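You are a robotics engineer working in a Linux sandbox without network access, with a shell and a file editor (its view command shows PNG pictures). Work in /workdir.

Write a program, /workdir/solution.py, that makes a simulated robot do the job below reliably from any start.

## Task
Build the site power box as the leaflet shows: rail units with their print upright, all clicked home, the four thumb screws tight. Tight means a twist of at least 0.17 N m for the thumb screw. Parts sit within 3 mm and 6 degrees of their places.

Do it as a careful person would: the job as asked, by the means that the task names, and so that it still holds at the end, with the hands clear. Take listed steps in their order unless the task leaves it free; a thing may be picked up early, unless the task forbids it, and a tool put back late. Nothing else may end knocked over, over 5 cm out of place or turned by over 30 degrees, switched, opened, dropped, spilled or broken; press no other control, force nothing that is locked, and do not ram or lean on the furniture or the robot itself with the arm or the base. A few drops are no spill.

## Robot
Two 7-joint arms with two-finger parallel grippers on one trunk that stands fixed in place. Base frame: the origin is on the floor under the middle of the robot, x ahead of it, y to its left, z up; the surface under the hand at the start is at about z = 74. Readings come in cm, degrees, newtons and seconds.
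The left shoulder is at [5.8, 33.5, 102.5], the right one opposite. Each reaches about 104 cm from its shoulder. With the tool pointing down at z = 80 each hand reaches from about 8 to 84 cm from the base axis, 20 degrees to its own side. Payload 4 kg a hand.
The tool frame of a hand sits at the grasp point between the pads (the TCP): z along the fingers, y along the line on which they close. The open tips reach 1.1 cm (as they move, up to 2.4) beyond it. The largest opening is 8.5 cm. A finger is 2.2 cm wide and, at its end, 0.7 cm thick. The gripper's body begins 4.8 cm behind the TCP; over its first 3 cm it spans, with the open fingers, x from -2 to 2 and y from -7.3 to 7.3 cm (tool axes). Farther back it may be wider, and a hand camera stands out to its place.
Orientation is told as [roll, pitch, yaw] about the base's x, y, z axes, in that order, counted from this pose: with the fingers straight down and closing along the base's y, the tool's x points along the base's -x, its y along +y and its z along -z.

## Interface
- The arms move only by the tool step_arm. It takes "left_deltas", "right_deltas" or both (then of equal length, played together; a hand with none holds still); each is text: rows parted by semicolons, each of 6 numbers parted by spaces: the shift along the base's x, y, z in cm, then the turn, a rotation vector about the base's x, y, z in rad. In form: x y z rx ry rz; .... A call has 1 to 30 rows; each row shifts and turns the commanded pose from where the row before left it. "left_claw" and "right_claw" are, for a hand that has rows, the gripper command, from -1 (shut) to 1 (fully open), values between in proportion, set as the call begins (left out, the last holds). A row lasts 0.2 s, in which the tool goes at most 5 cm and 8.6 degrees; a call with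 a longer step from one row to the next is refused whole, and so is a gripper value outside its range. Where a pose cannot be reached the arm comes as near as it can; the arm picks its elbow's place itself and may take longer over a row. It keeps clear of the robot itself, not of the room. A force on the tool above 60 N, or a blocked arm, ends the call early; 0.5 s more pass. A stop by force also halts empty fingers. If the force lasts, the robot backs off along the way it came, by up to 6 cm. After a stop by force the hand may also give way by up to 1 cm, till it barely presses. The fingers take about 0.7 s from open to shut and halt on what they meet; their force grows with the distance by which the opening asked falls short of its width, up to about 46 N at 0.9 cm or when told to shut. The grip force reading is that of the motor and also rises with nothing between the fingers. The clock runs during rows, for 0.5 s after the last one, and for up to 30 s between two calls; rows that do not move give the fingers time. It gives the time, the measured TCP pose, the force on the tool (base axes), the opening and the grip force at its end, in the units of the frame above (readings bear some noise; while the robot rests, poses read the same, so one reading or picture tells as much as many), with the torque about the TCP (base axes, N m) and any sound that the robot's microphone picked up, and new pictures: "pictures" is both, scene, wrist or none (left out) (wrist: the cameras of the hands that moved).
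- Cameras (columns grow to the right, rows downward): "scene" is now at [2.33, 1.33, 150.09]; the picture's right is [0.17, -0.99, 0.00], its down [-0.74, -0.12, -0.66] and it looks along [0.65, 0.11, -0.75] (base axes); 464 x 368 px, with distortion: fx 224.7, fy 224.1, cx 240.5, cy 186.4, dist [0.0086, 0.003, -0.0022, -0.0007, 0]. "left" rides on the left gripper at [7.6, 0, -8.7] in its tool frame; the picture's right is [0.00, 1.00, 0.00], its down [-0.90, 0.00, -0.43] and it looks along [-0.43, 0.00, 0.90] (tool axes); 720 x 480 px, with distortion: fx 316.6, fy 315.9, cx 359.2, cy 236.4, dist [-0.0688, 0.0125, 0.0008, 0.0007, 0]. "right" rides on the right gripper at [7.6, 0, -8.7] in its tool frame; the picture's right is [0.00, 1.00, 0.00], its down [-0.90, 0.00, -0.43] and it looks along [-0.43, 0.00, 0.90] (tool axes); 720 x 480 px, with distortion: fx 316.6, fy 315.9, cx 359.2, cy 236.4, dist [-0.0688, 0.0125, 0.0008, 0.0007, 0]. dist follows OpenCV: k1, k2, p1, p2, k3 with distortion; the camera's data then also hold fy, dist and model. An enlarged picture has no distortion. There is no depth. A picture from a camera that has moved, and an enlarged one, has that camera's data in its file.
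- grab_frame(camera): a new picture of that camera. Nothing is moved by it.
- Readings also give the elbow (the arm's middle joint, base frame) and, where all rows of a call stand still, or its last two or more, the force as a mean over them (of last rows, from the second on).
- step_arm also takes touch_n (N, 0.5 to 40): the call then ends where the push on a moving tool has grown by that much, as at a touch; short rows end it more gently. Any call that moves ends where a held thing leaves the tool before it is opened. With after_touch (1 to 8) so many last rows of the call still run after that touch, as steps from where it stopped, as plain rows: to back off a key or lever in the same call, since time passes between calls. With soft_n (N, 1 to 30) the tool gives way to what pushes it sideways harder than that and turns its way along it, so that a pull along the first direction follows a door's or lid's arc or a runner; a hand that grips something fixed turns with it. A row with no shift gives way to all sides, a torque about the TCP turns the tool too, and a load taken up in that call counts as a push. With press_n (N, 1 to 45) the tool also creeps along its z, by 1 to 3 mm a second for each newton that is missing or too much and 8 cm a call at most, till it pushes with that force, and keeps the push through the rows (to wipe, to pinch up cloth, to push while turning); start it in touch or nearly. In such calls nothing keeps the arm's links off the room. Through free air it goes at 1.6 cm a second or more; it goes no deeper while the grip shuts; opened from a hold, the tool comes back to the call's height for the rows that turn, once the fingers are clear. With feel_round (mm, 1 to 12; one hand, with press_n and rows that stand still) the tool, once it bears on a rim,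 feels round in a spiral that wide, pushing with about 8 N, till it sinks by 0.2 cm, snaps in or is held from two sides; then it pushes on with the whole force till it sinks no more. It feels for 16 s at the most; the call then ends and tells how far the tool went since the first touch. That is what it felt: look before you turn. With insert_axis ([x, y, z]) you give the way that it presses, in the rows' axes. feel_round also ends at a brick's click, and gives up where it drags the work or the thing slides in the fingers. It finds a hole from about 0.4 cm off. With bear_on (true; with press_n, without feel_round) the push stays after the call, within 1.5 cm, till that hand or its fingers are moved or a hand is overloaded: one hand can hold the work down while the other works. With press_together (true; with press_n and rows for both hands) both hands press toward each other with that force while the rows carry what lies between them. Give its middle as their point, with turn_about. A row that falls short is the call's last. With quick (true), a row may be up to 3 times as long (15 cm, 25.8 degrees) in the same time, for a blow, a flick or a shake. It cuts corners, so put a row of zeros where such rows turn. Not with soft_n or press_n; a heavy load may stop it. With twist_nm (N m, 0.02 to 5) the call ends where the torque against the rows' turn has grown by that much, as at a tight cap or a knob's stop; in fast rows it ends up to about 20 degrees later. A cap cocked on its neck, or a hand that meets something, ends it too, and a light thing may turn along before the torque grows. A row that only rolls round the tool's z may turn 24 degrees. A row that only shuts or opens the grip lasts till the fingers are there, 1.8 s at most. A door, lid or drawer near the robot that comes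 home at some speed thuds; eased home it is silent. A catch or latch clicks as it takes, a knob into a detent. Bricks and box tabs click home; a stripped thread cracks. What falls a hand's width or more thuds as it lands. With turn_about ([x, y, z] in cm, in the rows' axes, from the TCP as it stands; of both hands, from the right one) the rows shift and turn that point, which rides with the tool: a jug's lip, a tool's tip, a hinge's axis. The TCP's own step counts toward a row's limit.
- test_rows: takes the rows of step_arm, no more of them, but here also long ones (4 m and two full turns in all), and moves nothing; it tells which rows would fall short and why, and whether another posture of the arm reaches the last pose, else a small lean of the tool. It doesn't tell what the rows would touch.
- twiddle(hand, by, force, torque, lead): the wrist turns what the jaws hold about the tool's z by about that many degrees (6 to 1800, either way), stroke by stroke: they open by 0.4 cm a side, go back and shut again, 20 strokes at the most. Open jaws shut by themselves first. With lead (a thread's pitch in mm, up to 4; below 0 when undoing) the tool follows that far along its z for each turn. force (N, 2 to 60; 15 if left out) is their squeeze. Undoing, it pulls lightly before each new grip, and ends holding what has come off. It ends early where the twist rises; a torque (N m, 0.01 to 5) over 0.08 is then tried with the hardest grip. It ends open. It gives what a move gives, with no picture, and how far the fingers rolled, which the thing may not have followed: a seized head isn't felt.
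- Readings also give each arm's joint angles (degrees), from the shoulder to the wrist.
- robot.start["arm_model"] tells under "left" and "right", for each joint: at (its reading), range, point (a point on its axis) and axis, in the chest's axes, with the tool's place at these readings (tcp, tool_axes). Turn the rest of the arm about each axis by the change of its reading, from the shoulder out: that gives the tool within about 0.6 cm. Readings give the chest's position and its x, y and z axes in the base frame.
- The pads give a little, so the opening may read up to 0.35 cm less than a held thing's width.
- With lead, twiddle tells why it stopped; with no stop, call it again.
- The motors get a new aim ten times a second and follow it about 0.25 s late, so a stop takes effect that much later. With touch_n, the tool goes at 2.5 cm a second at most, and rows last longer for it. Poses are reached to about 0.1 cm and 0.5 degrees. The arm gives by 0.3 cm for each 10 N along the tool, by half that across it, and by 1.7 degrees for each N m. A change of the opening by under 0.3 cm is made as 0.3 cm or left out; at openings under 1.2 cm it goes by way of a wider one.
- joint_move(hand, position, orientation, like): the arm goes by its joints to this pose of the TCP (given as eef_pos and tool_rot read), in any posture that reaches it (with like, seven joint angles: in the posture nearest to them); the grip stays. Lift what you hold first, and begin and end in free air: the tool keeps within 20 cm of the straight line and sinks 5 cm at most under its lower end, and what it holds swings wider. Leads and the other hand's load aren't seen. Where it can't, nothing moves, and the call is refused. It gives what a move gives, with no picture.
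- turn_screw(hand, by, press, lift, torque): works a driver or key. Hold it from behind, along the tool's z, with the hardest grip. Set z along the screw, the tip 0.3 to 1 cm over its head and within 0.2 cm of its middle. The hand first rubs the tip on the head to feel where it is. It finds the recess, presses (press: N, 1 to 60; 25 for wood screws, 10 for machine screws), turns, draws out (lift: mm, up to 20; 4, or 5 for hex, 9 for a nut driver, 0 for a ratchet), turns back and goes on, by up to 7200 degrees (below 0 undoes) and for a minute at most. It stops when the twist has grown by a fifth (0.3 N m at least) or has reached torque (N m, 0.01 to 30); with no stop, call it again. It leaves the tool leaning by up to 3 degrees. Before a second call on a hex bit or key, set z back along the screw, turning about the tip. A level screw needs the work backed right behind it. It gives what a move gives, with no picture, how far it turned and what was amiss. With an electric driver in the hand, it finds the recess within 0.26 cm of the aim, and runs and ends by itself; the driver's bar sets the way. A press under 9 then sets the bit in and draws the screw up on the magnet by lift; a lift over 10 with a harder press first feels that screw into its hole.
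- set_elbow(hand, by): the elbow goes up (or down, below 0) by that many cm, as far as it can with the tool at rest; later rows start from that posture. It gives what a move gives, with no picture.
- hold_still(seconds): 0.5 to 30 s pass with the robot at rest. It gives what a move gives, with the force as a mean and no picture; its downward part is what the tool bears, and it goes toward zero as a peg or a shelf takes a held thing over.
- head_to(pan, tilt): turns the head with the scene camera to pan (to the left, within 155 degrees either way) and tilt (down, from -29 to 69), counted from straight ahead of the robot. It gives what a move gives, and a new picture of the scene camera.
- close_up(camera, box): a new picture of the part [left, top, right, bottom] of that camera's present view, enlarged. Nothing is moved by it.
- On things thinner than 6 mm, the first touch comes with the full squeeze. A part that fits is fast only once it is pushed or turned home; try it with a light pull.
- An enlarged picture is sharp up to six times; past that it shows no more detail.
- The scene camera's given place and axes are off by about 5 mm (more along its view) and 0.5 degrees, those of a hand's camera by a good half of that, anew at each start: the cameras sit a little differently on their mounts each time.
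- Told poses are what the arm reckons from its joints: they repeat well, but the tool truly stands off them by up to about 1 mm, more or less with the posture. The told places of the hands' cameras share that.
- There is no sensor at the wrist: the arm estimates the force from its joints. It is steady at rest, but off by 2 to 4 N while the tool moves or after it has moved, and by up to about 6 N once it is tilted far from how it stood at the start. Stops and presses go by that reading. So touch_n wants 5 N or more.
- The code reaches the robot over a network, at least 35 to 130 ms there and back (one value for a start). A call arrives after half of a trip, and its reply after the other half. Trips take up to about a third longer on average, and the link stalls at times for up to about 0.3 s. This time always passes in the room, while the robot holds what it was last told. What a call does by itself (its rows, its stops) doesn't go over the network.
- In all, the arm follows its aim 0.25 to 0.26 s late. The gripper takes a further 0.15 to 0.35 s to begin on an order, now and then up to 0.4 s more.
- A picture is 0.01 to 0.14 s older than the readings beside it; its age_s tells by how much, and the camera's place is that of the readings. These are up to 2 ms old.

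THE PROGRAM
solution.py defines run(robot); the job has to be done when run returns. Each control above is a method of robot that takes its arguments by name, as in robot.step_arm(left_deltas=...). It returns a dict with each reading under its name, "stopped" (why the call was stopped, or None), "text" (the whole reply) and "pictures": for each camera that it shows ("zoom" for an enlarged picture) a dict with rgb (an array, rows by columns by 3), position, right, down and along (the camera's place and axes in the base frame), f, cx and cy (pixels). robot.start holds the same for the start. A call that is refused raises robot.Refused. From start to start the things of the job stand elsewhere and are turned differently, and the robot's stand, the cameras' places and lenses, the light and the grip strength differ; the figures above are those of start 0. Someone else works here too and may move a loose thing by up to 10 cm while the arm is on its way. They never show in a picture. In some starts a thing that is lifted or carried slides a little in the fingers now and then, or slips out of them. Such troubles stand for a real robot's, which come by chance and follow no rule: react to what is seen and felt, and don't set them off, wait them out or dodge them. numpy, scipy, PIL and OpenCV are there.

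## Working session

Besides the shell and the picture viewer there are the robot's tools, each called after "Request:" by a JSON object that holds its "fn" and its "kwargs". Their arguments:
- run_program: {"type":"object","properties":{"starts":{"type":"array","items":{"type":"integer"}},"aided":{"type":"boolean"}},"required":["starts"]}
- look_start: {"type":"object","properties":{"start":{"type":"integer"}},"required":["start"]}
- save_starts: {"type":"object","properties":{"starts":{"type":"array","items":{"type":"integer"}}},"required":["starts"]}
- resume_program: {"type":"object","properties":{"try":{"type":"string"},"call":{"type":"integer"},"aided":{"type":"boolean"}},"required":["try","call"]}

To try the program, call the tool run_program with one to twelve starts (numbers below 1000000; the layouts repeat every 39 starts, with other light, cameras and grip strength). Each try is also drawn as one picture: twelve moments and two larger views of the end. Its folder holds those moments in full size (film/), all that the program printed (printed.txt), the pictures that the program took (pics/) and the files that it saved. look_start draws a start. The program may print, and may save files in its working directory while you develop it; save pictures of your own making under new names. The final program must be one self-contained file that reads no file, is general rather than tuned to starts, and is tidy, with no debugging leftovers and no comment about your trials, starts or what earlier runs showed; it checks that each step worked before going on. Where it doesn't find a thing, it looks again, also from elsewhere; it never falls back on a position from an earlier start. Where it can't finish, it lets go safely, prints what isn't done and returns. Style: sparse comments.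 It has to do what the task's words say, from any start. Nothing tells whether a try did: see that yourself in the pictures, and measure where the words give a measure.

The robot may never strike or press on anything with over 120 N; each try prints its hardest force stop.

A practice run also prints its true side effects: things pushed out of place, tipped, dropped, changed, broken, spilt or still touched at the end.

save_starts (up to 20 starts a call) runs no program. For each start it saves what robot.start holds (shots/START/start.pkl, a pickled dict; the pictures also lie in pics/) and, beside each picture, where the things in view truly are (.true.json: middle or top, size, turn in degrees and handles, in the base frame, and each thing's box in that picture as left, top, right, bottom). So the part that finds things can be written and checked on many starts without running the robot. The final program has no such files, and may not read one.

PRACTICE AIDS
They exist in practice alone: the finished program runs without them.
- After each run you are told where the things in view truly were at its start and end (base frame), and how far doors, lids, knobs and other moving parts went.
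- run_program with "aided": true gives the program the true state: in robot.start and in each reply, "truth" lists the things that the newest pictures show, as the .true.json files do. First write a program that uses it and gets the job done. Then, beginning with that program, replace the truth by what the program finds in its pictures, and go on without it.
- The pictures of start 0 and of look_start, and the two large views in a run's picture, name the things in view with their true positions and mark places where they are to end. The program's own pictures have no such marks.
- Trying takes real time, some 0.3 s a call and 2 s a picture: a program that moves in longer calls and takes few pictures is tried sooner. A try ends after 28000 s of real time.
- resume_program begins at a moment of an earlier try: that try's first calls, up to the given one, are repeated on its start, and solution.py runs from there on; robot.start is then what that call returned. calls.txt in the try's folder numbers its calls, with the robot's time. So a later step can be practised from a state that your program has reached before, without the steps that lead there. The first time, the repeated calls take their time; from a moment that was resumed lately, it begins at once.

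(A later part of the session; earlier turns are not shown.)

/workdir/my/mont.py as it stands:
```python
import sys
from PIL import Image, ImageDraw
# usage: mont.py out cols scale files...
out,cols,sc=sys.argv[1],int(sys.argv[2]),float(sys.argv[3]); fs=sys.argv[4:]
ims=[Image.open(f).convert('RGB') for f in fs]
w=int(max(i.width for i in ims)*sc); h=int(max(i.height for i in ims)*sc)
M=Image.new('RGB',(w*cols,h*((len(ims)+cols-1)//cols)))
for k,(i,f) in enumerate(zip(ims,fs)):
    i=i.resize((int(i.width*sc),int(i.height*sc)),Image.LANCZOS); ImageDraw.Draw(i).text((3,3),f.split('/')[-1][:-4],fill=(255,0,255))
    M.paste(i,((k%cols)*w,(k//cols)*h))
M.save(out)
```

```bash
cd /workdir; cat src/35_room.py src/40_arm.py
```

```text
# ---------------------------------------------------------------- room to move, ways to hold

class Relief:
    """The height of the table and of all that stands on it, grown by several margins."""
    CELL = 0.125
    MARGINS = (0.125, 0.5, 1.25, 2.0)

    def __init__(self, table, parts):
        self.origin = table - TABLE_HALF
        heights = np.full((2 * TABLE_HALF / self.CELL).astype(int), TABLE_Z, np.float32)
        for shape, at in parts:
            for index in np.flatnonzero(~shape.hollow):
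                cells = (apply(at, shape.solids[index])[:, :2] - self.origin) / self.CELL
                low, high = np.clip([cells.min(0), cells.max(0) + 2], 0, heights.shape).astype(int)
                window = heights[low[0]:high[0], low[1]:high[1]]
                if window.size:
                    inside = cv2.fillConvexPoly(np.zeros(window.shape, np.uint8), cv2.convexHull(np.int32((cells - low)[:, ::-1] * 8)), 1, shift=3)
                    xs, ys = [self.origin[k] + self.CELL * np.arange(low[k], high[k]) for k in (0, 1)]
                    tops = [-(a * xs[:, None] + b * ys + d) / c for a, b, c, d in shape.planes[shape.owner == index] @ inv(at) if c > 0.3]
                    np.maximum(window, np.min(tops, 0) * inside, out=window)
        widths = [2 * round(margin / self.CELL) + 1 for margin in self.MARGINS]
        kernels = [cv2.getStructuringElement(cv2.MORPH_ELLIPSE if w < 30 else cv2.MORPH_RECT, (w, w)) for w in widths]
        self.levels = [cv2.dilate(heights, kernel) + margin for kernel, margin in zip(kernels, self.MARGINS)]

    def under(self, points, level):
        cells = np.clip(((points[..., :2] - self.origin) / self.CELL + 0.5).astype(int), 0, np.subtract(self.levels[0].shape, 1))
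        return self.levels[level][cells[..., 0], cells[..., 1]]

    def lacking(self, poses, points, level):
        """How much higher each pose has to be for its points to be clear."""
        points = apply(poses, points)
        return (self.under(points, level) - points[..., 2]).max(-1)


@lru_cache(64)
def hand_points(shut, opening):
    tips, links, body = hand_boxes(shut, opening)
    tips = box_points(tips, 0.4)
    return tips[(tips[:, 2] > fingertip(shut) - 0.7) | (np.abs(tips[:, 0]) > 0.74)], box_points(links, 1.1), box_points(body, 2.5)


@lru_cache(64)
def bulk_points(kind):
    corners = kind.shape.corners
    return box_points([np.transpose([corners.min(0), corners.max(0)])], 2.0)


class Grasps:
    """The ways to hold a kind: tool poses in its frame, with gaps and a cost for a poor hold."""

    def __init__(self, kind):
        found = []
        for width, half, (bottom, top), frame, (least, most), extra in kind.holds:
            face = grid(spaced(-half, half, 0.15), [0], spaced(bottom, top, 0.15))
            tips, links, body = hand_boxes(width + 0.3, width + 0.3)
            edges = np.vstack([box_points(tips[:2], 0.55), box_points(links[:1] + links[2:], 1.0), box_points(body[1:3], 1.5)])
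            reach = min(half + 0.8, 4)
            places = grid(spaced(-reach, reach, 0.15 if half < 3 else 0.8), [0], np.arange(top + 0.1, bottom - 1.2, -0.15))
            for lean, flip in itertools.product([a for a in range(-most, most + 1, 15) if abs(a) >= least], (0, 180)):
                tools = backed(pose(places, turn("y", lean) @ turn("z", flip) @ DOWN), fingertip(width))
                local = apply(inv(tools), face) - (0, 0, fingertip(width))
                touching = (np.abs(local[..., 0]) < 1.1) & (local[..., 2] < 0) & (local[..., 2] > -3.5)
                area = touching.mean(1) * 2 * half * (top - bottom)
                middle = touching @ face / np.maximum(touching.sum(1), 1)[:, None]
                off_centre = np.abs(np.sum(touching * local[..., 0], 1)) / np.maximum(touching.sum(1), 1)
                deep = np.sum(touching * -local[..., 2], 1) / np.maximum(touching.sum(1), 1)
                full = min(2 * half, 2.2) * min(top - bottom, 2.0)
                cost = (0.8 * np.maximum(full / (area + 1e-3), 1) + (middle[:, 0] / max(half / 3, 1)) ** 2 + 2 * off_centre ** 2
                        + np.maximum(deep - 1.3, 0))
                tools, spots, cost = frame @ tools[cost < 5], places[cost < 5], cost[cost < 5] + extra
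                points, family = apply(tools, edges), len(found)
                inside = np.all((points > kind.shape.corners.min(0) - 0.2) & (points < kind.shape.corners.max(0) + 0.2), -1)
                if inside.any():
                    inside[inside] = kind.shape.clearance(points[inside]) < 0.12
                free = np.flatnonzero(~inside.any(1))
                free = free[np.argsort(cost[free])]
                for k in free[np.union1d(*[np.unique(spots[free, axis], return_index=True)[1] for axis in (0, 2)])]:
                    found += [(tools[k], width, min(width + room, WIDEST), cost[k] + tight, family) for room, tight in ((1.1, 0), (0.55, 1.5))]
        self.tools, self.widths, self.openings, self.costs, self.families = map(np.array, zip(*found))

    def clear(self, chosen, tools, relief, give=0.0):
        """Whether the hand has room at each tool pose, with the gaps of the chosen grasps."""
        result = np.zeros(len(chosen), bool)
        for gaps in set(zip(self.widths[chosen], self.openings[chosen])):
            rest = np.flatnonzero((self.widths[chosen] == gaps[0]) & (self.openings[chosen] == gaps[1]))
            for level, points in enumerate(hand_points(*gaps)):
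                rest = rest[relief.lacking(tools[rest], points, level) < give]
            result[rest] = True
        return result


grasps_of = lru_cache(None)(Grasps)


def tilt(tools):
    return np.degrees(np.arccos(np.clip(-tools[..., 2, 2], -1, 1)))


# ---------------------------------------------------------------- arms

class Kinematics:
    UPPER, FORE = 42.08, 31.43
    SWIVELS = np.arange(-45.0, 61.0, 15.0)

    def __init__(self, start, hand):
        model = start["arm_model"][hand]
        points = np.array(model["point"]) + start["chest position"]
        self.side = 1 if hand == "left" else -1
        self.signs = np.array([-self.side, 1, self.side, 1, self.side, 1, self.side])
        self.shoulder = np.r_[points[0, :2], points[1, 2]]
        self.hand = np.linalg.norm(np.subtract(model["tcp"], model["point"][5]))
        self.limits = np.array(model["range"])
        self.flange = np.eye(3)
        self.flange = self.chain(model["at"])[0][:3, :3].T @ np.array(model["tool_axes"]).T

    def chain(self, joints):
        """Tool pose, and each joint's axis and place."""
        frame, place, axes, places = np.eye(3), self.shoulder, [], []
        for k, length in enumerate((0, 0, self.UPPER, 0, self.FORE, 0, self.hand)):
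            axes.append(self.signs[k] * frame[:, 1 if k % 2 else 2])
            places.append(place)
            frame = frame @ turn("y" if k % 2 else "z", self.signs[k] * joints[k])
            place = place + length * frame[:, 2]
        return pose(place, frame @ self.flange), np.array(axes), np.array(places)

    def margin(self, joints):
        return np.minimum(joints - self.limits[:, 0], self.limits[:, 1] - joints)

    def solve(self, tools):
        """The best elbow-up posture for each tool pose, and its strain (inf when out of reach)."""
        wrist = backed(tools, self.hand)[..., None, :3, 3]
        length = np.linalg.norm(wrist - self.shoulder, axis=-1, keepdims=True)
        out = (wrist - self.shoulder) / length
        along = (self.UPPER ** 2 - self.FORE ** 2 + length ** 2) / (2 * length)
        aside, swivel = unit(np.cross(Z, out)), np.radians(self.SWIVELS)[:, None]
        bend = np.cos(swivel) * np.cross(out, aside) + self.side * np.sin(swivel) * aside
        elbow = along * out + np.sqrt(np.maximum(self.UPPER ** 2 - along ** 2, 0)) * bend

        def polar(v):
            return np.degrees(np.arctan2(v[..., 1], v[..., 0])), np.degrees(np.arccos(np.clip(unit(v)[..., 2], -1, 1)))

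        j1, j2 = polar(elbow)
        behind = np.sum(elbow[..., :2] * out[..., :2], -1) < 0
        j1, j2 = np.where(behind, j1 - 180 * np.sign(j1), j1), np.where(behind, -j2, j2)
        frame = turn("z", j1) @ turn("y", j2)
        j3, j4 = polar(np.einsum("...ji,...j->...i", frame, length * out - elbow))
        rest = np.swapaxes(frame @ turn("z", j3) @ turn("y", j4), -1, -2) @ tools[..., None, :3, :3] @ self.flange.T
        j5, j6 = polar(rest[..., 2])
        j7 = np.degrees(np.arctan2(rest[..., 2, 1], -rest[..., 2, 0]))
        joints = np.stack([j1, j2, j3, j4, j5, j6, j7], -1) * self.signs
        margin = self.margin(joints)[..., [0, 1, 2, 4, 5, 6]].min(-1)
        slack, outward = self.UPPER + self.FORE - length[..., 0], wrist[..., 1] * self.side
        strain = (((self.SWIVELS - 7) / 35) ** 2 + (np.maximum(30 - margin, 0) / 12) ** 2 + (np.maximum(30 - j6, 0) / 12) ** 2
                  + (np.maximum(5 - slack, 0) / 2) ** 2 + (np.maximum(j4 - 115, 0) / 12) ** 2 + (np.minimum(outward + 8, 0) / 12) ** 2)
        in_the_way = (wrist[..., 0] < 24) & (outward < 45) | (wrist[..., 0] < 12) | (outward < -27)
        strain[(margin < 6) | (slack < 0.8) | (j4 > 136) | (j6 < 10) | in_the_way] = np.inf
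        best = strain.argmin(-1)[..., None]
        return np.take_along_axis(joints, best[..., None], -2)[..., 0, :], np.take_along_axis(strain, best, -1)[..., 0]

    def strain(self, tools):
        return self.solve(tools)[1]

    def follow(self, joints, path):
        """The posture after following a path with the least joint motion, or None if a joint runs out."""
        joints = np.array(joints, float)
        for goal in path:
            for _ in range(3):
                tool, axes, places = self.chain(joints)
                jacobian = np.r_[np.cross(axes, tool[:3, 3] - places).T / 100, axes.T]
                error = np.r_[(goal[:3, 3] - tool[:3, 3]) / 100, rotvec(goal[:3, :3] @ tool[:3, :3].T)]
                joints += np.degrees(jacobian.T @ np.linalg.solve(jacobian @ jacobian.T + 1e-5 * np.eye(6), error))
            if self.margin(joints).min() < 2 or np.linalg.norm(error) > 0.005:
                return None
        return joints


def glide(a, b, step=4.8, extra_turns=0, pivot=0.0):
    """Poses from a to b. The point pivot cm behind the tool goes straight; the roll may go the long way round."""
    a, b = backed(a, pivot), backed(b, pivot)
    swing = rotvec(aligning(a[:3, 2], b[:3, 2]))
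    roll = heading((spin(swing) @ a[:3, :3]).T @ b[:3, :3]) + 360 * extra_turns
    n = int(np.ceil(max(distance(a, b), np.hypot(np.degrees(np.linalg.norm(swing)), roll) * 4.8 / 8.3, 1e-3) / step))
    t = np.arange(1, n + 1)[:, None] / n
    return list(backed(pose(a[:3, 3] + t * (b[:3, 3] - a[:3, 3]), spin(t * swing) @ a[:3, :3] @ turn("z", t[:, 0] * roll)), -pivot))


def arch(path, lacking):
    """The lowest arch over a path that gives each pose the height it lacks, in steps as long as a row allows."""
    path = np.array(path)
    heights = path[:, 2, 3] + np.maximum(lacking, 0)
    along = np.arange(len(path))
    points = np.r_[np.c_[along, heights], [[0, 0], [along[-1], 0]]]
    knots = np.sort([k for k in ConvexHull(points).vertices if k < len(path)])
    path[:, 2, 3] = np.interp(along, knots, heights[knots])
    dense = [path[0]] + [at for a, b in zip(path, path[1:]) for at in glide(a, b, 1.0)]
    kept = dense[:1]
    for at, following in zip(dense[1:], dense[2:]):
        if distance(kept[-1], following) > 4.9 or angle(kept[-1], following) > 8.4:
            kept.append(at)
    return kept + dense[-1:]


class Arm:
    def __init__(self, robot, name, readings):
        self.robot, self.name, self.readings = robot, name, readings
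        self.kinematics, self.camera = Kinematics(robot.start, name), Camera()
        self.aim, self.opening = self.tool, WIDEST
        self.mount = inv(self.tool) @ camera_pose(robot.start["pictures"][name])
        self.held = self.hold = self.grasp = None

    def reading(self, key):
        return np.array(self.readings[f"{self.name}_{key}"], float)

    @property
    def tool(self):
        return pose(self.reading("eef_pos"), Rotation.from_euler("xyz", self.reading("tool_rot"), degrees=True).as_matrix() @ DOWN)

    @property
    def gap(self):
        return float(self.reading("finger_gap"))

    @property
    def emptied(self):
        return self.held is not None and self.gap < grasps_of(self.held.kind).widths[self.grasp] - 0.5

    @property
    def bulk(self):
        """Points all over the hand and what it holds."""
        points = box_points(sum(hand_boxes(min(self.gap, self.opening), max(self.gap, self.opening)), []), 2.5)
        return np.vstack([points, apply(self.hold, bulk_points(self.held.kind))]) if self.held else points

    def call(self, control, **arguments):
        try:
            reply = getattr(self.robot, control)(**arguments)
        except self.robot.Refused as refusal:
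            raise Failed(f"{control} was refused: {refusal}") from refusal
        self.readings.update(reply)
        return reply

    def run(self, path, opening=None, **options):
        """Plays tool poses as rows and returns the last reply."""
        if opening is not None:
            self.opening = opening
            options[f"{self.name}_claw"] = float(np.clip(2 * opening / WIDEST - 1, -1, 1))
        for first in range(0, len(path), 30):
            steps = list(itertools.pairwise([self.aim] + path[first:first + 30]))
            rows = [np.r_[b[:3, 3] - a[:3, 3], rotvec(b[:3, :3] @ a[:3, :3].T)] for a, b in steps]
            text = ";".join(" ".join(f"{v:.5f}" for v in row) for row in rows)
            reply = self.call("step_arm", **{f"{self.name}_deltas": text}, **options)
            self.aim = steps[-1][1]
            if reply["stopped"]:
                way = np.array([at for a, b in steps for at in [a] + glide(a, b, 0.05)])
                self.aim = way[np.argmin(distance(way, self.tool) + angle(way, self.tool) / 10)]
                break
        return reply

    def line(self, goal, step=4.8, **options):
        return self.run(glide(self.aim, goal, step), **options)

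    def grip(self, opening):
        return self.run([self.aim], opening=opening)

    def swing(self, goal):
        joints, strain = self.kinematics.solve(goal)
        like = {"like": joints.round(1).tolist()} if np.isfinite(strain) else {}
        euler = Rotation.from_matrix(goal[:3, :3] @ DOWN).as_euler("xyz", degrees=True)
        self.call("joint_move", hand=self.name, position=goal[:3, 3].tolist(), orientation=euler.tolist(), **like)
        self.aim = goal

    def picture(self, box, shadow=0.25):
        reply = self.call("close_up", camera=self.name, box=list(box))
        return Picture(reply["pictures"]["zoom"], self.camera, self.tool, self.gap, shadow)

    def lower(self, goal, force, near):
        """Goes toward goal until the hand is near it or is stopped twice at one place."""
        stop = None
        while self.line(goal, 2.0, touch_n=force)["stopped"] and not self.emptied and distance(self.tool, goal) > near:
            if stop is not None and distance(stop, self.tool) < 0.3:
                break
            stop = self.tool
        return distance(self.tool, goal) <= near and not self.emptied

    def route(self, start, joints, goal, relief, then):
        """The shortest path over the relief to a pose above goal from which the arm can go on, or None."""
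        bulk, best = self.bulk, None
        for extra_turns in (0, 1, -1):
            line = np.array([start] + glide(start, goal, 1.5, extra_turns, self.kinematics.hand))
            over = arch(line, relief.lacking(line, bulk, 3))
            path = (glide(start, over[0], 3.0) if distance(start, over[0]) > 0.1 else []) + over[1:]
            if best is None or len(path) < len(best):
                reached = self.kinematics.follow(joints, path + [goal, *then])
                if reached is not None and self.comfortable(reached):
                    best = path
        return best

    def within_reach(self, tool):
        """The pose, drawn toward the shoulder as far as need be."""
        inward = unit((self.kinematics.shoulder - tool[:3, 3]) * (1, 1, 0))
        tools = pose(np.outer([0, 1.5, 3, 4.5], inward)) @ tool
        return tools[np.argmax(np.isfinite(self.kinematics.strain(tools)))]

    def comfortable(self, joints):
        places = self.kinematics.chain(joints)[2]
        return self.kinematics.margin(joints).min() > 4 and places[3, 2] > self.kinematics.shoulder[2] + 2 and abs(joints[2]) < 125

    def travel(self, goal, relief, then=(), opening=None):
        """Goes to goal, or as far above it as the relief asks."""
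        self.opening = self.opening if opening is None else opening
        for afresh in (False, True):
            if afresh:
                self.unwind(goal, relief, then)
            path = self.route(self.aim, self.reading("joint angles"), goal, relief, then)
            if path is not None:
                self.free(path + path[-1:], opening)
                self.aim = self.tool
                if distance(self.aim, path[-1]) < 1 and angle(self.aim, path[-1]) < 3:
                    return
        raise Failed(f"the {self.name} arm finds no way")

    def free(self, path, opening=None):
        """Plays a path on which nothing should be met or lost."""
        stopped = self.run(path, opening)["stopped"]
        if stopped or self.emptied:
            raise Failed(f"the {self.name} arm was interrupted: {stopped}")

    def hubs(self, like):
        """High, near poses that are turned much like the given one, the easiest first."""
        level = pose((0, 0, 0), aligning(like[:3, 2], -Z) @ like[:3, :3])
        turns = np.concatenate([yawed([0, -20, 20]) @ level, pose(rotation=like[None, :3, :3])])
        hubs = (pose(grid([42, 50], self.kinematics.side * np.array([5, 20, 35, 50]), [101]))[:, None] @ turns).reshape(-1, 4, 4)
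        costs = self.kinematics.strain(hubs) + distance(hubs, like) / 20 + angle(hubs, like) / 40 + (hubs[:, 0, 3] - 42) / 8
        return hubs[np.argsort(costs)[:np.isfinite(costs).sum()]]

    def unwind(self, goal, relief, then):
        """Takes a fresh posture, high above the table, from which goal can be reached."""
        fit_for_goal = (hub for hub in self.hubs(goal)[:12] if self.route(hub, self.kinematics.solve(hub)[0], goal, relief, then))
        fresh = next(fit_for_goal, None)
        if fresh is None:
            raise Failed(f"the {self.name} arm finds no way")
        inward = pose((42, self.kinematics.side * np.clip(self.aim[1, 3] * self.kinematics.side, 15, 50), 101), self.aim[:3, :3])
        joints = self.reading("joint angles")
        paths = (self.route(self.aim, joints, hub, relief, ()) for hub in [*self.hubs(self.aim)[:6], inward])
        self.free(next(filter(None, paths), None) or glide(self.aim, raised(self.aim, max(0, 101 - self.aim[2, 3]))))
        self.swing(fresh)
```

```bash
cd /workdir; cat src/50_plan.py src/60_job.py
```

```text
# ---------------------------------------------------------------- planning

class Move(NamedTuple):
    """Take a thing with an arm and a grasp, and put it at a place: in an anchor's frame, or on the table."""
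    cost: float
    thing: Thing
    arm: Arm
    grasp: int
    place: np.ndarray
    anchor: Thing = None

    @property
    def goal(self):
        return self.place if self.anchor is None else self.anchor.pose @ self.place

    @property
    def hold(self):
        return grasps_of(self.thing.kind).tools[self.grasp]

    @contextmanager
    def shunned_on_failure(self):
        try:
            yield
        except Failed:
            families = grasps_of(self.thing.kind).families
            mine = np.array([name == self.arm.name for name in HANDS])
            self.thing.shunned = self.thing.shunned + 4.0 * np.outer(mine, families == families[self.grasp])
            raise


def upright(at):
    return at[2, 2] > 0.9


def standoff(tool):
    return raised(backed(tool, 3), 5)


class Planner:
    """Finds the next move that brings one thing nearer to its seat in the case."""

    def __init__(self, scene, arms, thing, seat, *ignored):
        self.scene, self.arms, self.thing, self.kind, self.seat = scene, arms, thing, thing.kind, seat
        self.grasps, self.relief = grasps_of(thing.kind), scene.relief(thing, *ignored)

    def costs(self, at, wanted=True, lift=6.0, ease=45, steepest=61):
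        """What it costs each arm to hold the thing at a pose with each grasp."""
        tools = at @ self.grasps.tools
        chosen = np.flatnonzero(wanted & (tilt(tools) < steepest) & (np.abs(tools[:, 2, 1]) < 0.2))
        chosen = chosen[self.grasps.clear(chosen, tools[chosen], self.relief)]
        costs, tools = np.full((len(self.arms), len(tools)), np.inf), tools[chosen]
        for k, arm in enumerate(self.arms):
            costs[k, chosen] = arm.kinematics.strain(raised(tools[:, None], [0, lift])).mean(1) + (tilt(tools) / ease) ** 2
        return costs

    def leading(self, costs, count):
        """Marks the cheapest few grasps of each family."""
        costs, marked = costs.min(0), np.zeros(costs.shape[1], bool)
        for family in np.unique(self.grasps.families[np.isfinite(costs)]):
            members = np.flatnonzero((self.grasps.families == family) & np.isfinite(costs))
            marked[members[np.argsort(costs[members])[:count]]] = True
        return marked

    @cached_property
    def taking(self):
        tools = standoff(self.thing.pose @ self.grasps.tools)
        way = [np.minimum(distance(arm.aim, tools) / 8, 1) + np.minimum(angle(arm.aim, tools) / 60, 1) for arm in self.arms]
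        lift = self.relief.lacking(self.thing.pose, bulk_points(self.kind), 3) + 1
        return self.costs(self.thing.pose, lift=lift) + self.grasps.costs + np.array(way) + self.thing.shunned

    def seating(self, place, wanted=True, anchor=None):
        at = (anchor or self.scene.case).pose @ place
        lift = self.relief.lacking(at, bulk_points(self.kind), 2)
        return self.costs(at, wanted, lift, *((45, 61) if self.kind is SCREW else (18, 31)))

    def cheapest(self, costs, place, anchor=None):
        arm, grasp = np.unravel_index(costs.argmin(), costs.shape)
        return Move(costs[arm, grasp], self.thing, self.arms[arm], grasp, place, anchor)

    def direct(self):
        wanted = self.leading(self.taking, 4) if self.kind is SCREW else np.isfinite(self.taking).any(0)
        places = self.seat @ self.kind.same
        return min((self.cheapest(self.taking + self.seating(place, wanted), place, self.scene.case) for place in places), key=lambda m: m.cost)

    def onward(self, rest):
        """For each arm and grasp: the cost of the move after the thing has been put down in a rest."""
        if upright(rest) or self.kind is SCREW:
            wanted = np.abs((rest @ self.grasps.tools)[:, 2, 1]) < 0.2
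            return np.min([self.seating(place, wanted) for place in self.seat @ self.kind.same], 0) + self.grasps.costs
        tools = self.kind.rests[0] @ self.grasps.tools
        return np.tile(np.where(tilt(tools) < 61, (tilt(tools) / 45) ** 2 + self.grasps.costs, np.inf), (len(self.arms), 1))

    def free_spots(self, rest, near, spots=None, away=None):
        """Poses on the table with room around them, and what each costs, the handiest first."""
        if spots is None:
            places = grid(*[middle + np.arange(7 - half, half - 7, 3.5) for middle, half in zip(self.scene.table, TABLE_HALF)], [0])
            spots = (pose(places)[:, None] @ yawed(heading(self.scene.case.pose) + np.arange(0, 360, 30)) @ rest).reshape(-1, 4, 4)
        points = apply(spots, bulk_points(self.kind))
        free, roomy = [self.relief.under(points, k).max(1) < TABLE_Z + Relief.MARGINS[k] + 0.05 for k in (2, 3)]
        extra = (distance(spots, near) + distance(spots, self.scene.case.pose)) / 30 + 1.5 * ~roomy
        if away is not None:
            free &= distance(spots, away) > 16
        nearest = np.flatnonzero(free)[np.argsort(extra[free])][:1500]
        return spots[nearest], extra[nearest]

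    def stow(self, arm):
        """Where an arm can set down what it holds, as it holds it."""
        moves = []
        for rest in (self.kind.rests[:, None] @ self.kind.alike).reshape(-1, 4, 4)[self.kind is SCREW:]:
            spots, extra = self.free_spots(rest, arm.aim)
            tools = spots @ inv(arm.hold)
            costs = extra + arm.kinematics.strain(raised(tools, 3)) + (tilt(tools) / 45) ** 2 + angle(arm.aim, tools) / 60
            best = np.argsort(costs)[:100]
            best = best[(tilt(tools[best]) < 70) & self.grasps.clear(np.full(len(best), arm.grasp), tools[best], self.relief, 0.1)]
            moves += [Move(costs[k], self.thing, arm, arm.grasp, spots[k]) for k in best[:1] if np.isfinite(costs[k])]
        if not moves:
            raise Failed(f"there is no room for the {self.kind.name}")
        return min(moves, key=lambda m: m.cost)

    def via(self, rest, spots=None, away=None):
        """The best move to a free spot on the table from which the thing can go on."""
        onward = self.onward(rest)
        spots, extra = self.free_spots(rest, self.thing.pose, spots, away)
        legs, hopes = [], extra
        for costs in (self.taking, onward):
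            tools = rest @ self.grasps.tools
            sound = (tilt(tools) < 61) & (np.abs(tools[:, 2, 1]) < 0.2) & (apply(tools, grid([-1.1, 1.1], [0], [1.0]))[..., 2].min(1) > TABLE_Z)
            costs = np.where(sound, costs, np.inf)
            legs.append((costs, self.leading(costs, 8)))
            hope = np.full(len(spots), np.inf)
            for k, arm in enumerate(self.arms):
                best = np.flatnonzero(self.leading(costs[k:k + 1], 1))
                best = best[np.argsort(costs[k, best])[:8]]
                if len(best) and len(spots):
                    there = raised(spots[:, None] @ self.grasps.tools[best], 4)
                    hope = np.minimum(hope, (arm.kinematics.strain(there) + (tilt(there) / 45) ** 2 + costs[k, best]).min(1))
            hopes = hopes + hope
        best = Move(np.inf, self.thing, None, 0, None)
        for k in np.argsort(hopes)[:120]:
            if hopes[k] > best.cost - 0.3 or not np.isfinite(hopes[k]):
                break
            first, second = [costs + self.costs(spots[k], wanted) for costs, wanted in legs]
            best = min(best, self.cheapest(first + second.min() + extra[k], spots[k]), key=lambda m: m.cost)
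        return best

    def move(self, earlier=None):
        """Straight to the seat if that can be done well, else by way of the table."""
        standing = self.kind.rests[0]
        direct = self.direct() if upright(self.thing.pose) or self.kind is SCREW else Move(np.inf, self.thing, None, 0, None)
        if direct.cost < 12 + 4 * self.thing.handled:
            return direct
        if earlier is not None and earlier.anchor is None:
            again = self.via(self.kind.settled(earlier.place), earlier.place[None])
            if again.cost < earlier.cost + 2:
                return again
        moves = [direct] + ([] if self.kind is SCREW else [self.via(standing)])
        if not upright(self.thing.pose) and min(m.cost for m in moves) > 28:
            moves.append(self.via(self.lying()))
        return min(moves, key=lambda m: m.cost)

    def lying(self):
        at = self.kind.settled(self.thing.pose)
        return pose(-apply(at, self.kind.shape.centre) * (1, 1, 0)) @ at


def next_move(scene, arms, things, seat, earlier=None):
    """The best next move for one of several like things; failing that, one that clears a neighbour away."""
    best = min((Planner(scene, arms, thing, seat).move(earlier) for thing in things), key=lambda m: m.cost)
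    if np.isfinite(best.cost):
        return best
    for thing in things:
        loose = [t for t in scene.known if t is not thing and t.kind.holds and t.kind is not COVER]
        for neighbour in sorted(loose, key=lambda t: np.linalg.norm(t.centre - thing.centre))[:4]:
            if np.isfinite(Planner(scene, arms, thing, seat, neighbour).move().cost):
                planner = Planner(scene, arms, neighbour, pose(dict(STEPS)[neighbour.kind]))
                for rest in [neighbour.kind.rests[0]] * (neighbour.kind is not SCREW) + [planner.lying()]:
                    move = planner.via(rest, away=thing.pose)
                    if np.isfinite(move.cost):
                        return move
    raise Failed(f"no way to take the {things[0].kind.name}")


# ---------------------------------------------------------------- the job

AHEAD, AT_HAND = (150, 10, 570, 290), (70, 10, 650, 397)
WIDE_VIEWS = [(-19, 16), (-19, 45), (7, 45), (7, 16)]
CLOSE_VIEWS = [(-22, 11), (-22, 32), (-22, 53), (0, 53), (0, 32), (0, 11), (20, 11), (20, 32), (20, 53)]


class Job:
    def __init__(self, robot):
        readings = dict(robot.start)
        self.arms = [Arm(robot, name, readings) for name in HANDS]
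        self.scene = Scene(table_middle(robot.start["pictures"]["scene"]))
        self.active = self.arms[0]

    def park(self, arm):
        arm.travel(pose((36, 48 * arm.kinematics.side, 105), turn("z", 180) @ DOWN), self.scene.relief(), opening=WIDEST)

    def use(self, arm):
        if self.active is not arm:
            self.park(self.active)
        self.active = arm

    # ------------------------------------------------------------ looking

    def overlook(self, point, far, arms=None, yaws=range(90, 271, 30), leans=(0, 25, 45)):
        """A picture of a point from far cm away, or None if there is no way there."""
        choices = []
        for arm in arms or self.arms:
            turns = pose(rotation=(turn("z", yaws)[:, None] @ turn("y", leans) @ DOWN).reshape(-1, 3, 3))
            cameras = turns @ arm.mount
            tools = pose(point - far * cameras[:, :3, :3] @ unit(np.array([0, -0.27, 1])) - cameras[:, :3, 3]) @ turns
            costs = arm.kinematics.strain(tools) + angle(arm.aim, tools) / 90 + 3 * (arm is not self.active)
            choices.append((costs.min(), arm, tools[costs.argmin()]))
        cost, arm, tool = min(choices, key=lambda choice: choice[0])
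        if np.isfinite(cost):
            with suppress(Failed):
                self.use(arm)
                arm.travel(tool, self.scene.relief(), opening=WIDEST)
                return arm.picture(AHEAD)

    def sweep(self, arm, views, far):
        """Pictures of the arm's half of the table, one by one."""
        for x, y in views:
            place = np.r_[self.scene.table + (x, y * arm.kinematics.side), TABLE_Z]
            picture = self.overlook(place, far, [arm], [180], [25]) or self.overlook(place, far - 3, [arm])
            if picture:
                yield picture

    def survey(self):
        scene, pictures = self.scene, []
        for arm in self.arms:
            arm.line(raised(arm.aim, max(0, 105 - arm.aim[2, 3])), opening=WIDEST)
        for arm in self.arms[::-1]:
            own = list(self.sweep(arm, WIDE_VIEWS, 48))
            own += filter(None, [self.overlook(np.r_[scene.table - (9, 0), TABLE_Z], 36, [arm], [yaw]) for yaw in (115, 245)])
            arm.camera.balance(own)
            pictures += own
        scene.search(pictures, LARGE, single=True)
        calibrate(pictures, [t for t in scene.known if t.kind is not LEAFLET], [])
        scene.search(pictures)
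        calibrate(pictures, [t for t in scene.known if t.kind not in (LEAFLET, WINDOW, SCREW, BUSBAR)], [])
        if scene.lost:
            self.recover([place for picture in pictures for place in scene.strangers(picture)])

    def rescan(self, place):
        picture = self.overlook(np.r_[place[:2], TABLE_Z], 38)
        if picture:
            self.scene.confirm(picture, place)
            self.scene.search([picture])

    def recover(self, suspects=()):
        """Looks for lost things: where they were and at unexplained places, then all over the table."""
        scene, tried = self.scene, []
        for place in [t.last for t in scene.lost if t.last is not None] + list(suspects):
            if scene.lost and all(np.linalg.norm(place - other) > 8 for other in tried):
                tried.append(place)
                self.rescan(place)
        for arm in sorted(self.arms, key=lambda arm: arm is not self.active):
            views = self.sweep(arm, CLOSE_VIEWS, 36)
            while scene.lost and (picture := next(views, None)):
                scene.search([picture])
        for thing in scene.lost:
            thing.last = None

    def find(self, kind):
        """The things of a kind that lie on the table."""
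        scene = self.scene
        if any(t.last is not None for t in scene.lost) or not {kind, CASE} <= {t.kind for t in scene.known}:
            self.recover()
        for wanted in (CASE, kind):
            if not any(t.kind is wanted for t in scene.known):
                raise Failed(f"the {wanted.name} is not to be seen")
        return [t for t in scene.known if t.kind is kind]

    def look(self, arm, focus):
        """Checks the surroundings of a point from where the hand is; returns the places near it that are unexplained."""
        scene, picture = self.scene, arm.picture(AT_HAND, shadow=1.0)
        carried = self.check_hold(arm, picture) if arm.held else []
        scene.confirm(picture, focus, carried)
        return [place for place in scene.strangers(picture, carried) if np.linalg.norm((place - focus)[:2]) < 10]

    def check_hold(self, arm, picture):
        """Measures how the thing lies in the fingers."""
        thing, others, pads = arm.held, self.scene.parts(), backed(arm.tool, 1 - fingertip(arm.gap))
        thing.pose = arm.tool @ arm.hold
        fit(thing, [picture], others, IN_HAND, pads, FINE)
        thing.merit = judge(thing, [picture], others)
        arm.hold = inv(arm.tool) @ thing.pose
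        return thing.parts

    def approach(self, kind, seat):
        """Plans a move and checks it from close by until it holds."""
        scene, move, seen, examined = self.scene, None, None, False
        for attempt in range(7):
            things = self.find(kind)
            move = next_move(scene, self.arms, [move.thing] if move and move.thing in things else things, seat, move)
            arm, thing = move.arm, move.thing
            view = arm.within_reach(standoff(thing.pose @ move.hold))
            if seen is thing and arm is self.active and (attempt > 3 or distance(arm.aim, view) < 8 and angle(arm.aim, view) < 35):
                return move
            with move.shunned_on_failure():
                self.use(arm)
                arm.travel(view, self.scene.relief(), [thing.pose @ move.hold], WIDEST)
            odd = self.look(arm, thing.centre)
            seen = thing if all(t.last is None for t in scene.lost) else None
            if seen and not examined and (odd or move.anchor is not None and not thing.oriented):
                self.rescan(odd[0] if odd else thing.centre)
                seen, examined = None, True
        raise Failed(f"the {kind.name} could not be made out")

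    # ------------------------------------------------------------ handling

    def take(self, move):
        arm, thing, grasps = move.arm, move.thing, grasps_of(move.thing.kind)
        tool = thing.pose @ move.hold
        arm.travel(tool, self.scene.relief(), opening=grasps.openings[move.grasp])
        if not arm.lower(tool, 12, 0.3):
            raise Failed(f"the fingers met something at the {thing.kind.name}")
        arm.grip(0.0)
        if not -0.45 < arm.gap - grasps.widths[move.grasp] < 0.25:
            arm.grip(grasps.openings[move.grasp])
            raise Failed(f"the fingers did not close on the {thing.kind.name}")
        arm.held, arm.hold, arm.grasp = thing, inv(move.hold), move.grasp
        self.scene.things.remove(thing)
        arm.free(glide(arm.aim, raised(arm.aim, 1.5), 0.75))

    def release(self, arm):
        thing = arm.held
        thing.pose = arm.tool @ arm.hold
        arm.grip(grasps_of(thing.kind).openings[arm.grasp])
        arm.held = None
        arm.line(raised(arm.aim, 2.5), 1.25)
        return thing

    def hover(self, move):
        """Brings the held thing straight over its place and returns the tool's pose at that place."""
        arm = move.arm
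        for _ in range(3):
            arm.travel(move.goal @ inv(arm.hold), self.scene.relief())
            self.look(arm, move.goal[:3, 3])
            if self.scene.case.pose is None:
                raise Failed("the case has moved")
            tool = move.goal @ inv(arm.hold)
            above = raised(tool, arm.aim[2, 3] - tool[2, 3])
            if distance(above, arm.aim) < 1 and angle(above, arm.aim) < 6:
                break
        planned = move.goal @ move.hold
        slid = distance(tool, planned) > 0.5 or angle(tool, planned) > 5
        if slid and not grasps_of(move.thing.kind).clear(np.array([arm.grasp]), tool[None], self.scene.relief(), 0.4)[0]:
            raise Failed(f"the {move.thing.kind.name} has slid in the fingers")
        arm.free(glide(arm.aim, above))
        return tool

    def set_down(self, move):
        arm, thing = move.arm, move.thing
        tool = self.hover(move)
        if not arm.lower(raised(tool, -0.15), 10, 0.8):
            self.scene.block(move.goal)
            raise Failed(f"something is under the {thing.kind.name}")
        self.release(arm)
        thing.pose, thing.handled, thing.shunned = thing.kind.settled(thing.pose), thing.handled + 1, 0.0
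        self.scene.things.append(thing)

    def seat(self, move):
        arm, kind = move.arm, move.thing.kind
        for attempt in range(3):
            tool = self.hover(move)
            arm.lower(raised(tool, -1.5), 10, 2.2)
            proud = arm.tool[2, 3] - tool[2, 3]
            log("  proud %.2f" % proud)
            if arm.emptied:
                raise Failed(f"the {kind.name} slipped")
            if proud < 0.7:
                if kind not in (SCREW, COVER):
                    arm.line(raised(arm.aim, -5), 1.0, touch_n=40)
                    log("  proud %.2f" % (arm.tool[2, 3] - tool[2, 3]))
                self.release(arm)
                self.scene.case.seated.append((kind, move.place))
                return
        raise Failed(f"the {kind.name} does not go into its place")

    def let_go(self):
        """Frees the hand after a mishap."""
        arm, scene = self.active, self.scene
        for _ in range(3):
            if arm.emptied:
                thing, arm.held = arm.held, None
                thing.pose = arm.tool @ arm.hold
                scene.things.append(thing)
                scene.lose(thing)
            if arm.held:
                with suppress(Failed):
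                    self.set_down(Planner(scene, self.arms, arm.held, None).stow(arm))

    def advance(self, kind, seat):
        """One move toward seating a part; tells whether it is seated."""
        move = self.approach(kind, seat)
        with move.shunned_on_failure():
            self.take(move)
        if move.anchor is None:
            self.set_down(move)
            return False
        self.seat(move)
        return True

    def install(self, kind, seat):
        trouble = Failed(f"the {kind.name} could not be brought to its place")
        for _ in range(12):
            try:
                if self.advance(kind, seat):
                    return
            except Failed as failure:
                trouble = failure
                log("FAILED", failure)
                self.let_go()
        raise trouble

    def build(self):
        self.survey()
        for kind, place in STEPS:
            self.install(kind, pose(place))


def run(robot):
    Job(robot).build()
```

```bash
cd /workdir; cat my/dbg.py my/build.sh my/env.py my/e1.py; cat runs/013_start7/solution.py | tail -22; grep NOTE runs/013_start7/log.txt | cut -c1-400; cat runs/013_start7/printed.txt | tail
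```

```text
# ======== DEBUG
import time, pickle, traceback, os, re
LOG = open("log.txt", "w")
def log(*a):
    print(*a, file=LOG, flush=True)
def fmt(m):
    return "%s t%.0f h%.0f" % (np.round(m[:3, 3], 2), np.degrees(np.arccos(min(1, abs(m[2, 2])))), heading(m))
def diff(a, b):
    d = inv(a) @ b
    return "%s %s" % (np.round(d[:3, 3], 2), np.round(np.degrees(rotvec(d[:3, :3])), 1))
NCALL, TRUTH, JOB = [0], [None], [None]
_call = Arm.call
def call(self, control, **arguments):
    t0 = self.readings["time_s"]
    reply = _call(self, control, **arguments)
    NCALL[0] += 1
    if reply.get("truth"): TRUTH[0] = reply["truth"]
    opts = {k: (v.count(";") + 1 if isinstance(v, str) else np.round(v, 2).tolist()) for k, v in arguments.items() if k not in ("hand", "camera", "box")}
    extra = [l for l in reply["text"].split("\n") if not re.match(r"(left|right|chest|head|time_s)[_ :]", l) and l.strip() and l != reply["stopped"]]
    if control != "close_up":
        log("#%d %.0fs %s %s" % (NCALL[0], reply["time_s"], control[:5], " ".join("%s=%s" % (k.replace("left_", "L").replace("right_", "R"), v) for k, v in opts.items())),
            "| %s t%.0f F%s g%.2f" % (self.tool[:3, 3].round(2), tilt(self.tool), self.reading("wrist_force").round(0), self.gap),
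            "STOP " + re.sub(r"stopped in row|\(\w+ hand\)|; the commanded pose now lies on the row's line, as far along as the tool got", "", reply["stopped"]).replace("the force on the tool changed by as much as was asked", "touch") if reply["stopped"] else "", " / ".join(extra)[:VERBOSE])
    return reply
VERBOSE = 400
Arm.call = call
def draw(p, things, name):
    im = p.rgb.copy()
    for t in things:
        if not p.shows(t.centre, -250): continue
        e = Edges(t, [q for o in things if o is not t for q in o.parts], p, .2)
        if not e.count: continue
        near = (e.weights * np.exp(-(e.offsets / max(.06 / e.pixel, 1.3)) ** 2 / 2)).max(1)
        for u, n, c in zip(p.project(e.points), near, e.crease):
            cv2.circle(im, tuple((u * 16).round().astype(int)), 12, (0, 255, 255) if c else (255, 0, 255) if n > .15 else (255, 255, 0) if n > .04 else (255, 0, 0), -1, cv2.LINE_AA, 4)
    cv2.imwrite(name, im[..., ::-1], [1, 88])
_picture = Arm.picture
LAST = [None]
def picture(self, box, shadow=0.25):
    p = LAST[0] = _picture(self, box, shadow)
    d = dict(png=cv2.imencode(".png", p.rgb)[1], told=p.told, f=p.focal, cx=p.middle[0], cy=p.middle[1], tool=self.tool, gap=self.gap, shadow=shadow, arm=self.name,
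             held=self.held and KINDS.index(self.held.kind), hold=self.hold, planned=self.held and inv(grasps_of(self.held.kind).tools[self.grasp]), truth=TRUTH[0], snap=snapshot(JOB[0]))
    pickle.dump(d, open("p%03d.pkl" % NCALL[0], "wb"))
    return LAST[0]
Arm.picture = picture
def truth_error(t):
    if not TRUTH[0] or t.kind in (SCREW, WINDOW, STRIP, LEAFLET): return ""
    d = min(TRUTH[0], key=lambda q: np.linalg.norm(q["centre"] - t.centre))
    return "e%s" % np.round(t.centre - d["centre"], 1)
_look = Job.look
def look(self, arm, focus):
    for t in self.scene.known: t.merit = None
    before, hold = {t: t.pose for t in self.scene.known}, arm.hold
    r = _look(self, arm, focus)
    draw(LAST[0], self.scene.known + ([arm.held] if arm.held else []), "v%03d.jpg" % NCALL[0])
    log("  look v%03d" % NCALL[0], "odd", [o.round() for o in r], "; ".join("%s %.2f %s" % (t.kind.name[:6], t.merit, "LOST" if t.pose is None else "d%.2f%s %s" % (np.linalg.norm(t.centre - apply(p, t.kind.shape.centre)), "o" * t.oriented, truth_error(t))) for t, p in before.items() if t.merit is not None))
    if arm.held: log("  hold %.2f" % arm.held.merit, np.round(apply(arm.hold, arm.held.kind.shape.centre) - apply(hold, arm.held.kind.shape.centre), 2), np.round(np.degrees(rotvec(arm.hold[:3, :3] @ hold[:3, :3].T)), 1), truth_error(arm.held))
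    return r
Job.look = look
_take = Job.take
def take(self, move):
    g = grasps_of(move.thing.kind)
    log("TAKE", move.thing.kind.name, move.arm.name, "cost %.1f w%.1f tilt %.0f/%.0f" % (move.cost, g.widths[move.grasp], tilt(move.thing.pose @ move.hold), tilt(move.goal @ move.hold)), fmt(move.thing.pose), "->", "seat" if move.anchor else fmt(move.goal))
    return _take(self, move)
Job.take = take
_init = Job.__init__
def init(self, robot):
    _init(self, robot); JOB[0] = self
Job.__init__ = init
_search, _lose = Scene.search, Scene.lose
def search(self, *a, **k):
    before = self.lost; _search(self, *a, **k)
    if len(before) < 8: log("NOTE search@%d" % NCALL[0], " ".join("%s:%s" % (t.kind.name[:5], "-" if t.pose is None else "%.2f%s" % (t.merit, t.centre.round().astype(int))) for t in before))
def lose(self, thing):
    log("NOTE lost@%d %s %.2f" % (NCALL[0], thing.kind.name[:5], getattr(thing, "merit", None) or 0)); _lose(self, thing)
Scene.search, Scene.lose = search, lose
_survey = Job.survey
def survey(self):
    _survey(self)
    log("SURVEY lost", [t.kind.name for t in self.scene.lost], "; ".join("%s %.2f%s %s" % (t.kind.name[:6], t.merit, "o" * t.oriented, np.round(t.centre).astype(int)) for t in self.scene.known))
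    for a in self.arms: log(" cam", a.camera.gain.round(2), diff(np.eye(4), a.camera.correction))
Job.survey = survey
KINDS = [CASE, LEAFLET, STRIP] + [k for k, _ in STEPS]
def snapshot(job):
    s = job.scene
    return dict(table=s.table, active=job.active.name, seated=[(KINDS.index(k), p) for k, p in s.case.seated],
                things=[(KINDS.index(t.kind), t.pose, t.oriented, t.handled) for t in s.things],
                arms=[(a.camera.correction, a.camera.gain, a.mount, a.aim, a.opening) for a in job.arms], call=NCALL[0])
_advance = Job.advance
def advance(self, kind, seat):
    pickle.dump(snapshot(self), open("s%03d.pkl" % NCALL[0], "wb"))
    log("== %s at call %d cpu %.0f real %.0f" % (kind.name, NCALL[0], time.process_time(), time.time() - T0))
    return _advance(self, kind, seat)
Job.advance = advance
T0 = time.time()
def restore(robot, path):
    d = pickle.load(open(path, "rb"))
    first = pickle.load(open("/workdir/shots/0/start.pkl", "rb"))
    class R:
        start = {**first, **{k: v for k, v in robot.start.items() if k != "pictures"}}
        def __getattr__(self, k): return getattr(robot, k)
    job = Job(R())
    job.scene = Scene(d["table"]); job.scene.things = []
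    for k, p, o, h in d["things"]:
        t = job.scene.case if KINDS[k] is CASE else Thing(KINDS[k])
        t.pose, t.oriented, t.handled = p, o, h
        job.scene.things.append(t)
    job.scene.case.seated = [(KINDS[k], p) for k, p in d["seated"]]
    for a, v in zip(job.arms, d["arms"]): a.camera.correction, a.camera.gain, a.mount, a.aim, a.opening = v
    job.active = job.arms[HANDS.index(d["active"])]
    NCALL[0] = d["call"]
    return job
def guarded(f):
    try: f()
    except Exception:
        log(traceback.format_exc()); print(traceback.format_exc().strip().split("\n")[-1])
    print("calls", NCALL[0], "cpu %.0f real %.0f" % (time.process_time(), time.time() - T0))
cd /workdir; cat src/*.py "$@" > solution.py; python -c "import ast;ast.parse(open('solution.py').read())"
import glob,json,pickle,time,os
from PIL import Image
exec(''.join(open(f).read() for f in sorted(glob.glob('/workdir/src/*.py'))))
def truth(s):
    T={}
    for f in glob.glob(f'/workdir/shots/{s%39}/pics/*.true.json'):
        d=json.load(open(f))
        for t in (d if isinstance(d,list) else d['things']): T[t['name'],tuple(t['centre'])]=t
    return list(T.values())
MOUNT=pose([7.6,0,-8.7],np.array([[0,1,0],[-.9026,0,-.4305],[-.4305,0,.9026]]).T)
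def loadpic(f,cam,gap=8.5):
    d=json.load(open(f+'.json')); d['rgb']=np.array(Image.open(f+'.png').convert('RGB'))
    return Picture(d,cam,camera_pose(d)@inv(MOUNT),gap)
def overlay(p,things,others=[]):
    im=p.rgb.copy()
    for t in things:
        e=Edges(t,[q for o in things if o is not t for q in o.parts]+others,p,.2)
        if not e.count: continue
        near=(e.weights*np.exp(-(e.offsets/max(.06/e.pixel,1.3))**2/2)).max(1)
        for u,n,c in zip(p.project(e.points),near,e.crease): cv2.circle(im,tuple((u*16).round().astype(int)),12,(0,255,255) if c else (255,0,255) if n>.15 else (255,0,0) if n>.04 else (0,0,0),-1,cv2.LINE_AA,4)
    return im
def show(ims,cols=2,f='/workdir/my/m.png',k=1):
    ims=[cv2.resize(i,(int(720*k),int(482*k)),interpolation=cv2.INTER_AREA) for i in ims]; ims+= [ims[0]*0]*(-len(ims)%cols)
    Image.fromarray(np.vstack([np.hstack(ims[i:i+cols]) for i in range(0,len(ims),cols)])).save(f)
def loadsurvey(run,n=6):
    z=sorted(glob.glob(f'/workdir/runs/{run}/pics/*_zoom.png'))[:2*n]; cams=[Camera(),Camera()]
    pics=[loadpic(f[:-4],cams[i//n]) for i,f in enumerate(z)]
    for i,c in enumerate(cams): c.balance(pics[n*i:n*i+n])
    return pics,cams
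KINDS=[CASE,LEAFLET,STRIP]+[k for k,_ in STEPS]
def loadscene(f,cams=None):
    d=pickle.load(open(f,'rb')); S=Scene(d['table']); S.things=[]
    for k,p,o,h in d['things']:
        t=S.case if KINDS[k] is CASE else Thing(KINDS[k]); t.pose,t.oriented=p,o; S.things.append(t)
    S.case.seated=[(KINDS[k],p) for k,p in d['seated']]
    if cams:
        for c,a in zip(cams[::-1],d['arms']): c.correction,c.gain=a[:2]
    return S
def crop(p,t,others,r,sz=300,dots=True):
    c=p.project(t.centre); M=np.float32([[sz/2/r,0,sz/2-c[0]*sz/2/r],[0,sz/2/r,sz/2-c[1]*sz/2/r]]); im=cv2.warpAffine(p.rgb,M,(sz,sz),flags=cv2.INTER_CUBIC)
    e=Edges(t,others,p,.3)
    if e.count and dots:
        near=(e.weights*np.exp(-(e.offsets/max(.1/e.pixel,1.3))**2/2)).max(1)
        for u,n,cr in zip(p.project(e.points)@M[:,:2].T+M[:,2],near,e.crease): cv2.circle(im,tuple((u*16).round().astype(int)),22,(0,255,255) if cr else (255,0,255) if n>.2 else (255,255,0) if n>.08 else (255,0,0),-1,cv2.LINE_AA,4)
    return im
def tile(ims,cols):
    ims=ims+[ims[0]*0]*(-len(ims)%cols); Image.fromarray(np.vstack([np.hstack(ims[i:i+cols]) for i in range(0,len(ims),cols)])).save('/workdir/my/m.png')
def scene_of(d):
    S=Scene(d['table']); S.things=[]
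    for k,p,o,h in d['things']:
        t=S.case if KINDS[k] is CASE else Thing(KINDS[k]); t.pose,t.oriented=p,o; S.things.append(t)
    S.case.seated=[(KINDS[k],p) for k,p in d['seated']]
    return S
def loaddump(f):
    d=pickle.load(open(f,'rb')); c=Camera(); c.correction,c.gain=d['snap']['arms'][HANDS.index(d['arm'])][:2]; T=d['told']
    p=Picture(dict(rgb=cv2.imdecode(d['png'],1),position=T[:3,3],right=T[:3,0],down=T[:3,1],along=T[:3,2],f=d['f'],cx=d['cx'],cy=d['cy']),c,d['tool'],d['gap'],d['shadow'])
    return p,scene_of(d['snap']),d
def run(robot):
    def f():
        job=Job(robot); job.survey()
        for kind, place in STEPS[:15]: job.install(kind, pose(place))
        pickle.dump(snapshot(job), open("s%03d.pkl" % NCALL[0], "wb"))
    guarded(f)
    except Exception:
        log(traceback.format_exc()); print(traceback.format_exc().strip().split("\n")[-1])
    print("calls", NCALL[0], "cpu %.0f real %.0f" % (time.process_time(), time.time() - T0))
def run(robot):
    def f():
        job=restore(robot,'/workdir/runs/012_start7/s562.pkl'); arm=job.active; S=job.scene
        top=apply(S.case.pose,[*BOSSES[0],5.0+3.8])
        tools=backed(pose(top-1.1*Z,turn('z',np.arange(0,360,15))@DOWN),fingertip(2.2))
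        tool=tools[np.argmin(arm.kinematics.strain(tools)+angle(tools,arm.aim)/90)]
        arm.travel(standoff(tool),S.relief(),[tool],3.6); job.look(arm,top)
        arm.lower(tool,12,.3)
        log(arm.readings['text'])
        for k in range(4):
            r=arm.call('twiddle',hand=arm.name,by=1800,force=15,torque=0.25,lead=0.8)
            log(heading(arm.tool),arm.reading('ft_torque'),[t for t in (TRUTH[0] or []) if 'screw' in t['name']])
            print(r['stopped'], r['text'][-300:])
            if 'twist' in r['text'] or r['stopped']: break
        arm.aim=arm.tool
        arm.line(raised(arm.aim,3))
        p=job.overlook(apply(job.scene.case.pose,STEPS[15][1]),22,[arm],leans=[45]); draw(p,job.scene.known,'v%03d.jpg'%NCALL[0])
        log([t for t in (TRUTH[0] or []) if 'screw' in t['name']])
    guarded(f)
strokes: 5
the twist at the wrist rose to the torque asked for .8, 6.1, -32.1, 100.6, 3.2, 74.1, 22.8]
right_elbow: [7.81, -36.82, 144.4]
chest position: [-0.01, -0.01, 102.49]
chest axes: [[1.0, 0.0, 0.0], [0.0, 1.0, 0.0], [0.0, 0.0, 1.0]]
head pan, tilt: [-4.6, 63.1]
fingers rolled: 553.0
strokes: 6
stopped: the twist at the wrist rose to the torque asked for
calls 571 cpu 2 real 405
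```

```bash
cd /workdir; ls runs/014_start7/pics | tail; ls runs/013_start7/pics | tail -5; ls runs/013_start7; python3 my/mont.py /tmp/m.jpg 2 0.9 runs/014_start7/v564.jpg runs/014_start7/v673.jpg $(ls runs/013_start7/v*.jpg | tail -2)
```

```text
617_zoom.json
617_zoom.png
619_zoom.json
619_zoom.png
732_zoom.json
732_zoom.png
616_zoom.png
618_zoom.json
618_zoom.png
628_zoom.json
628_zoom.png
calls.txt
film
film.png
log.txt
p564.pkl
p571.pkl
pics
printed.txt
solution.py
v564.jpg
v571.jpg
```

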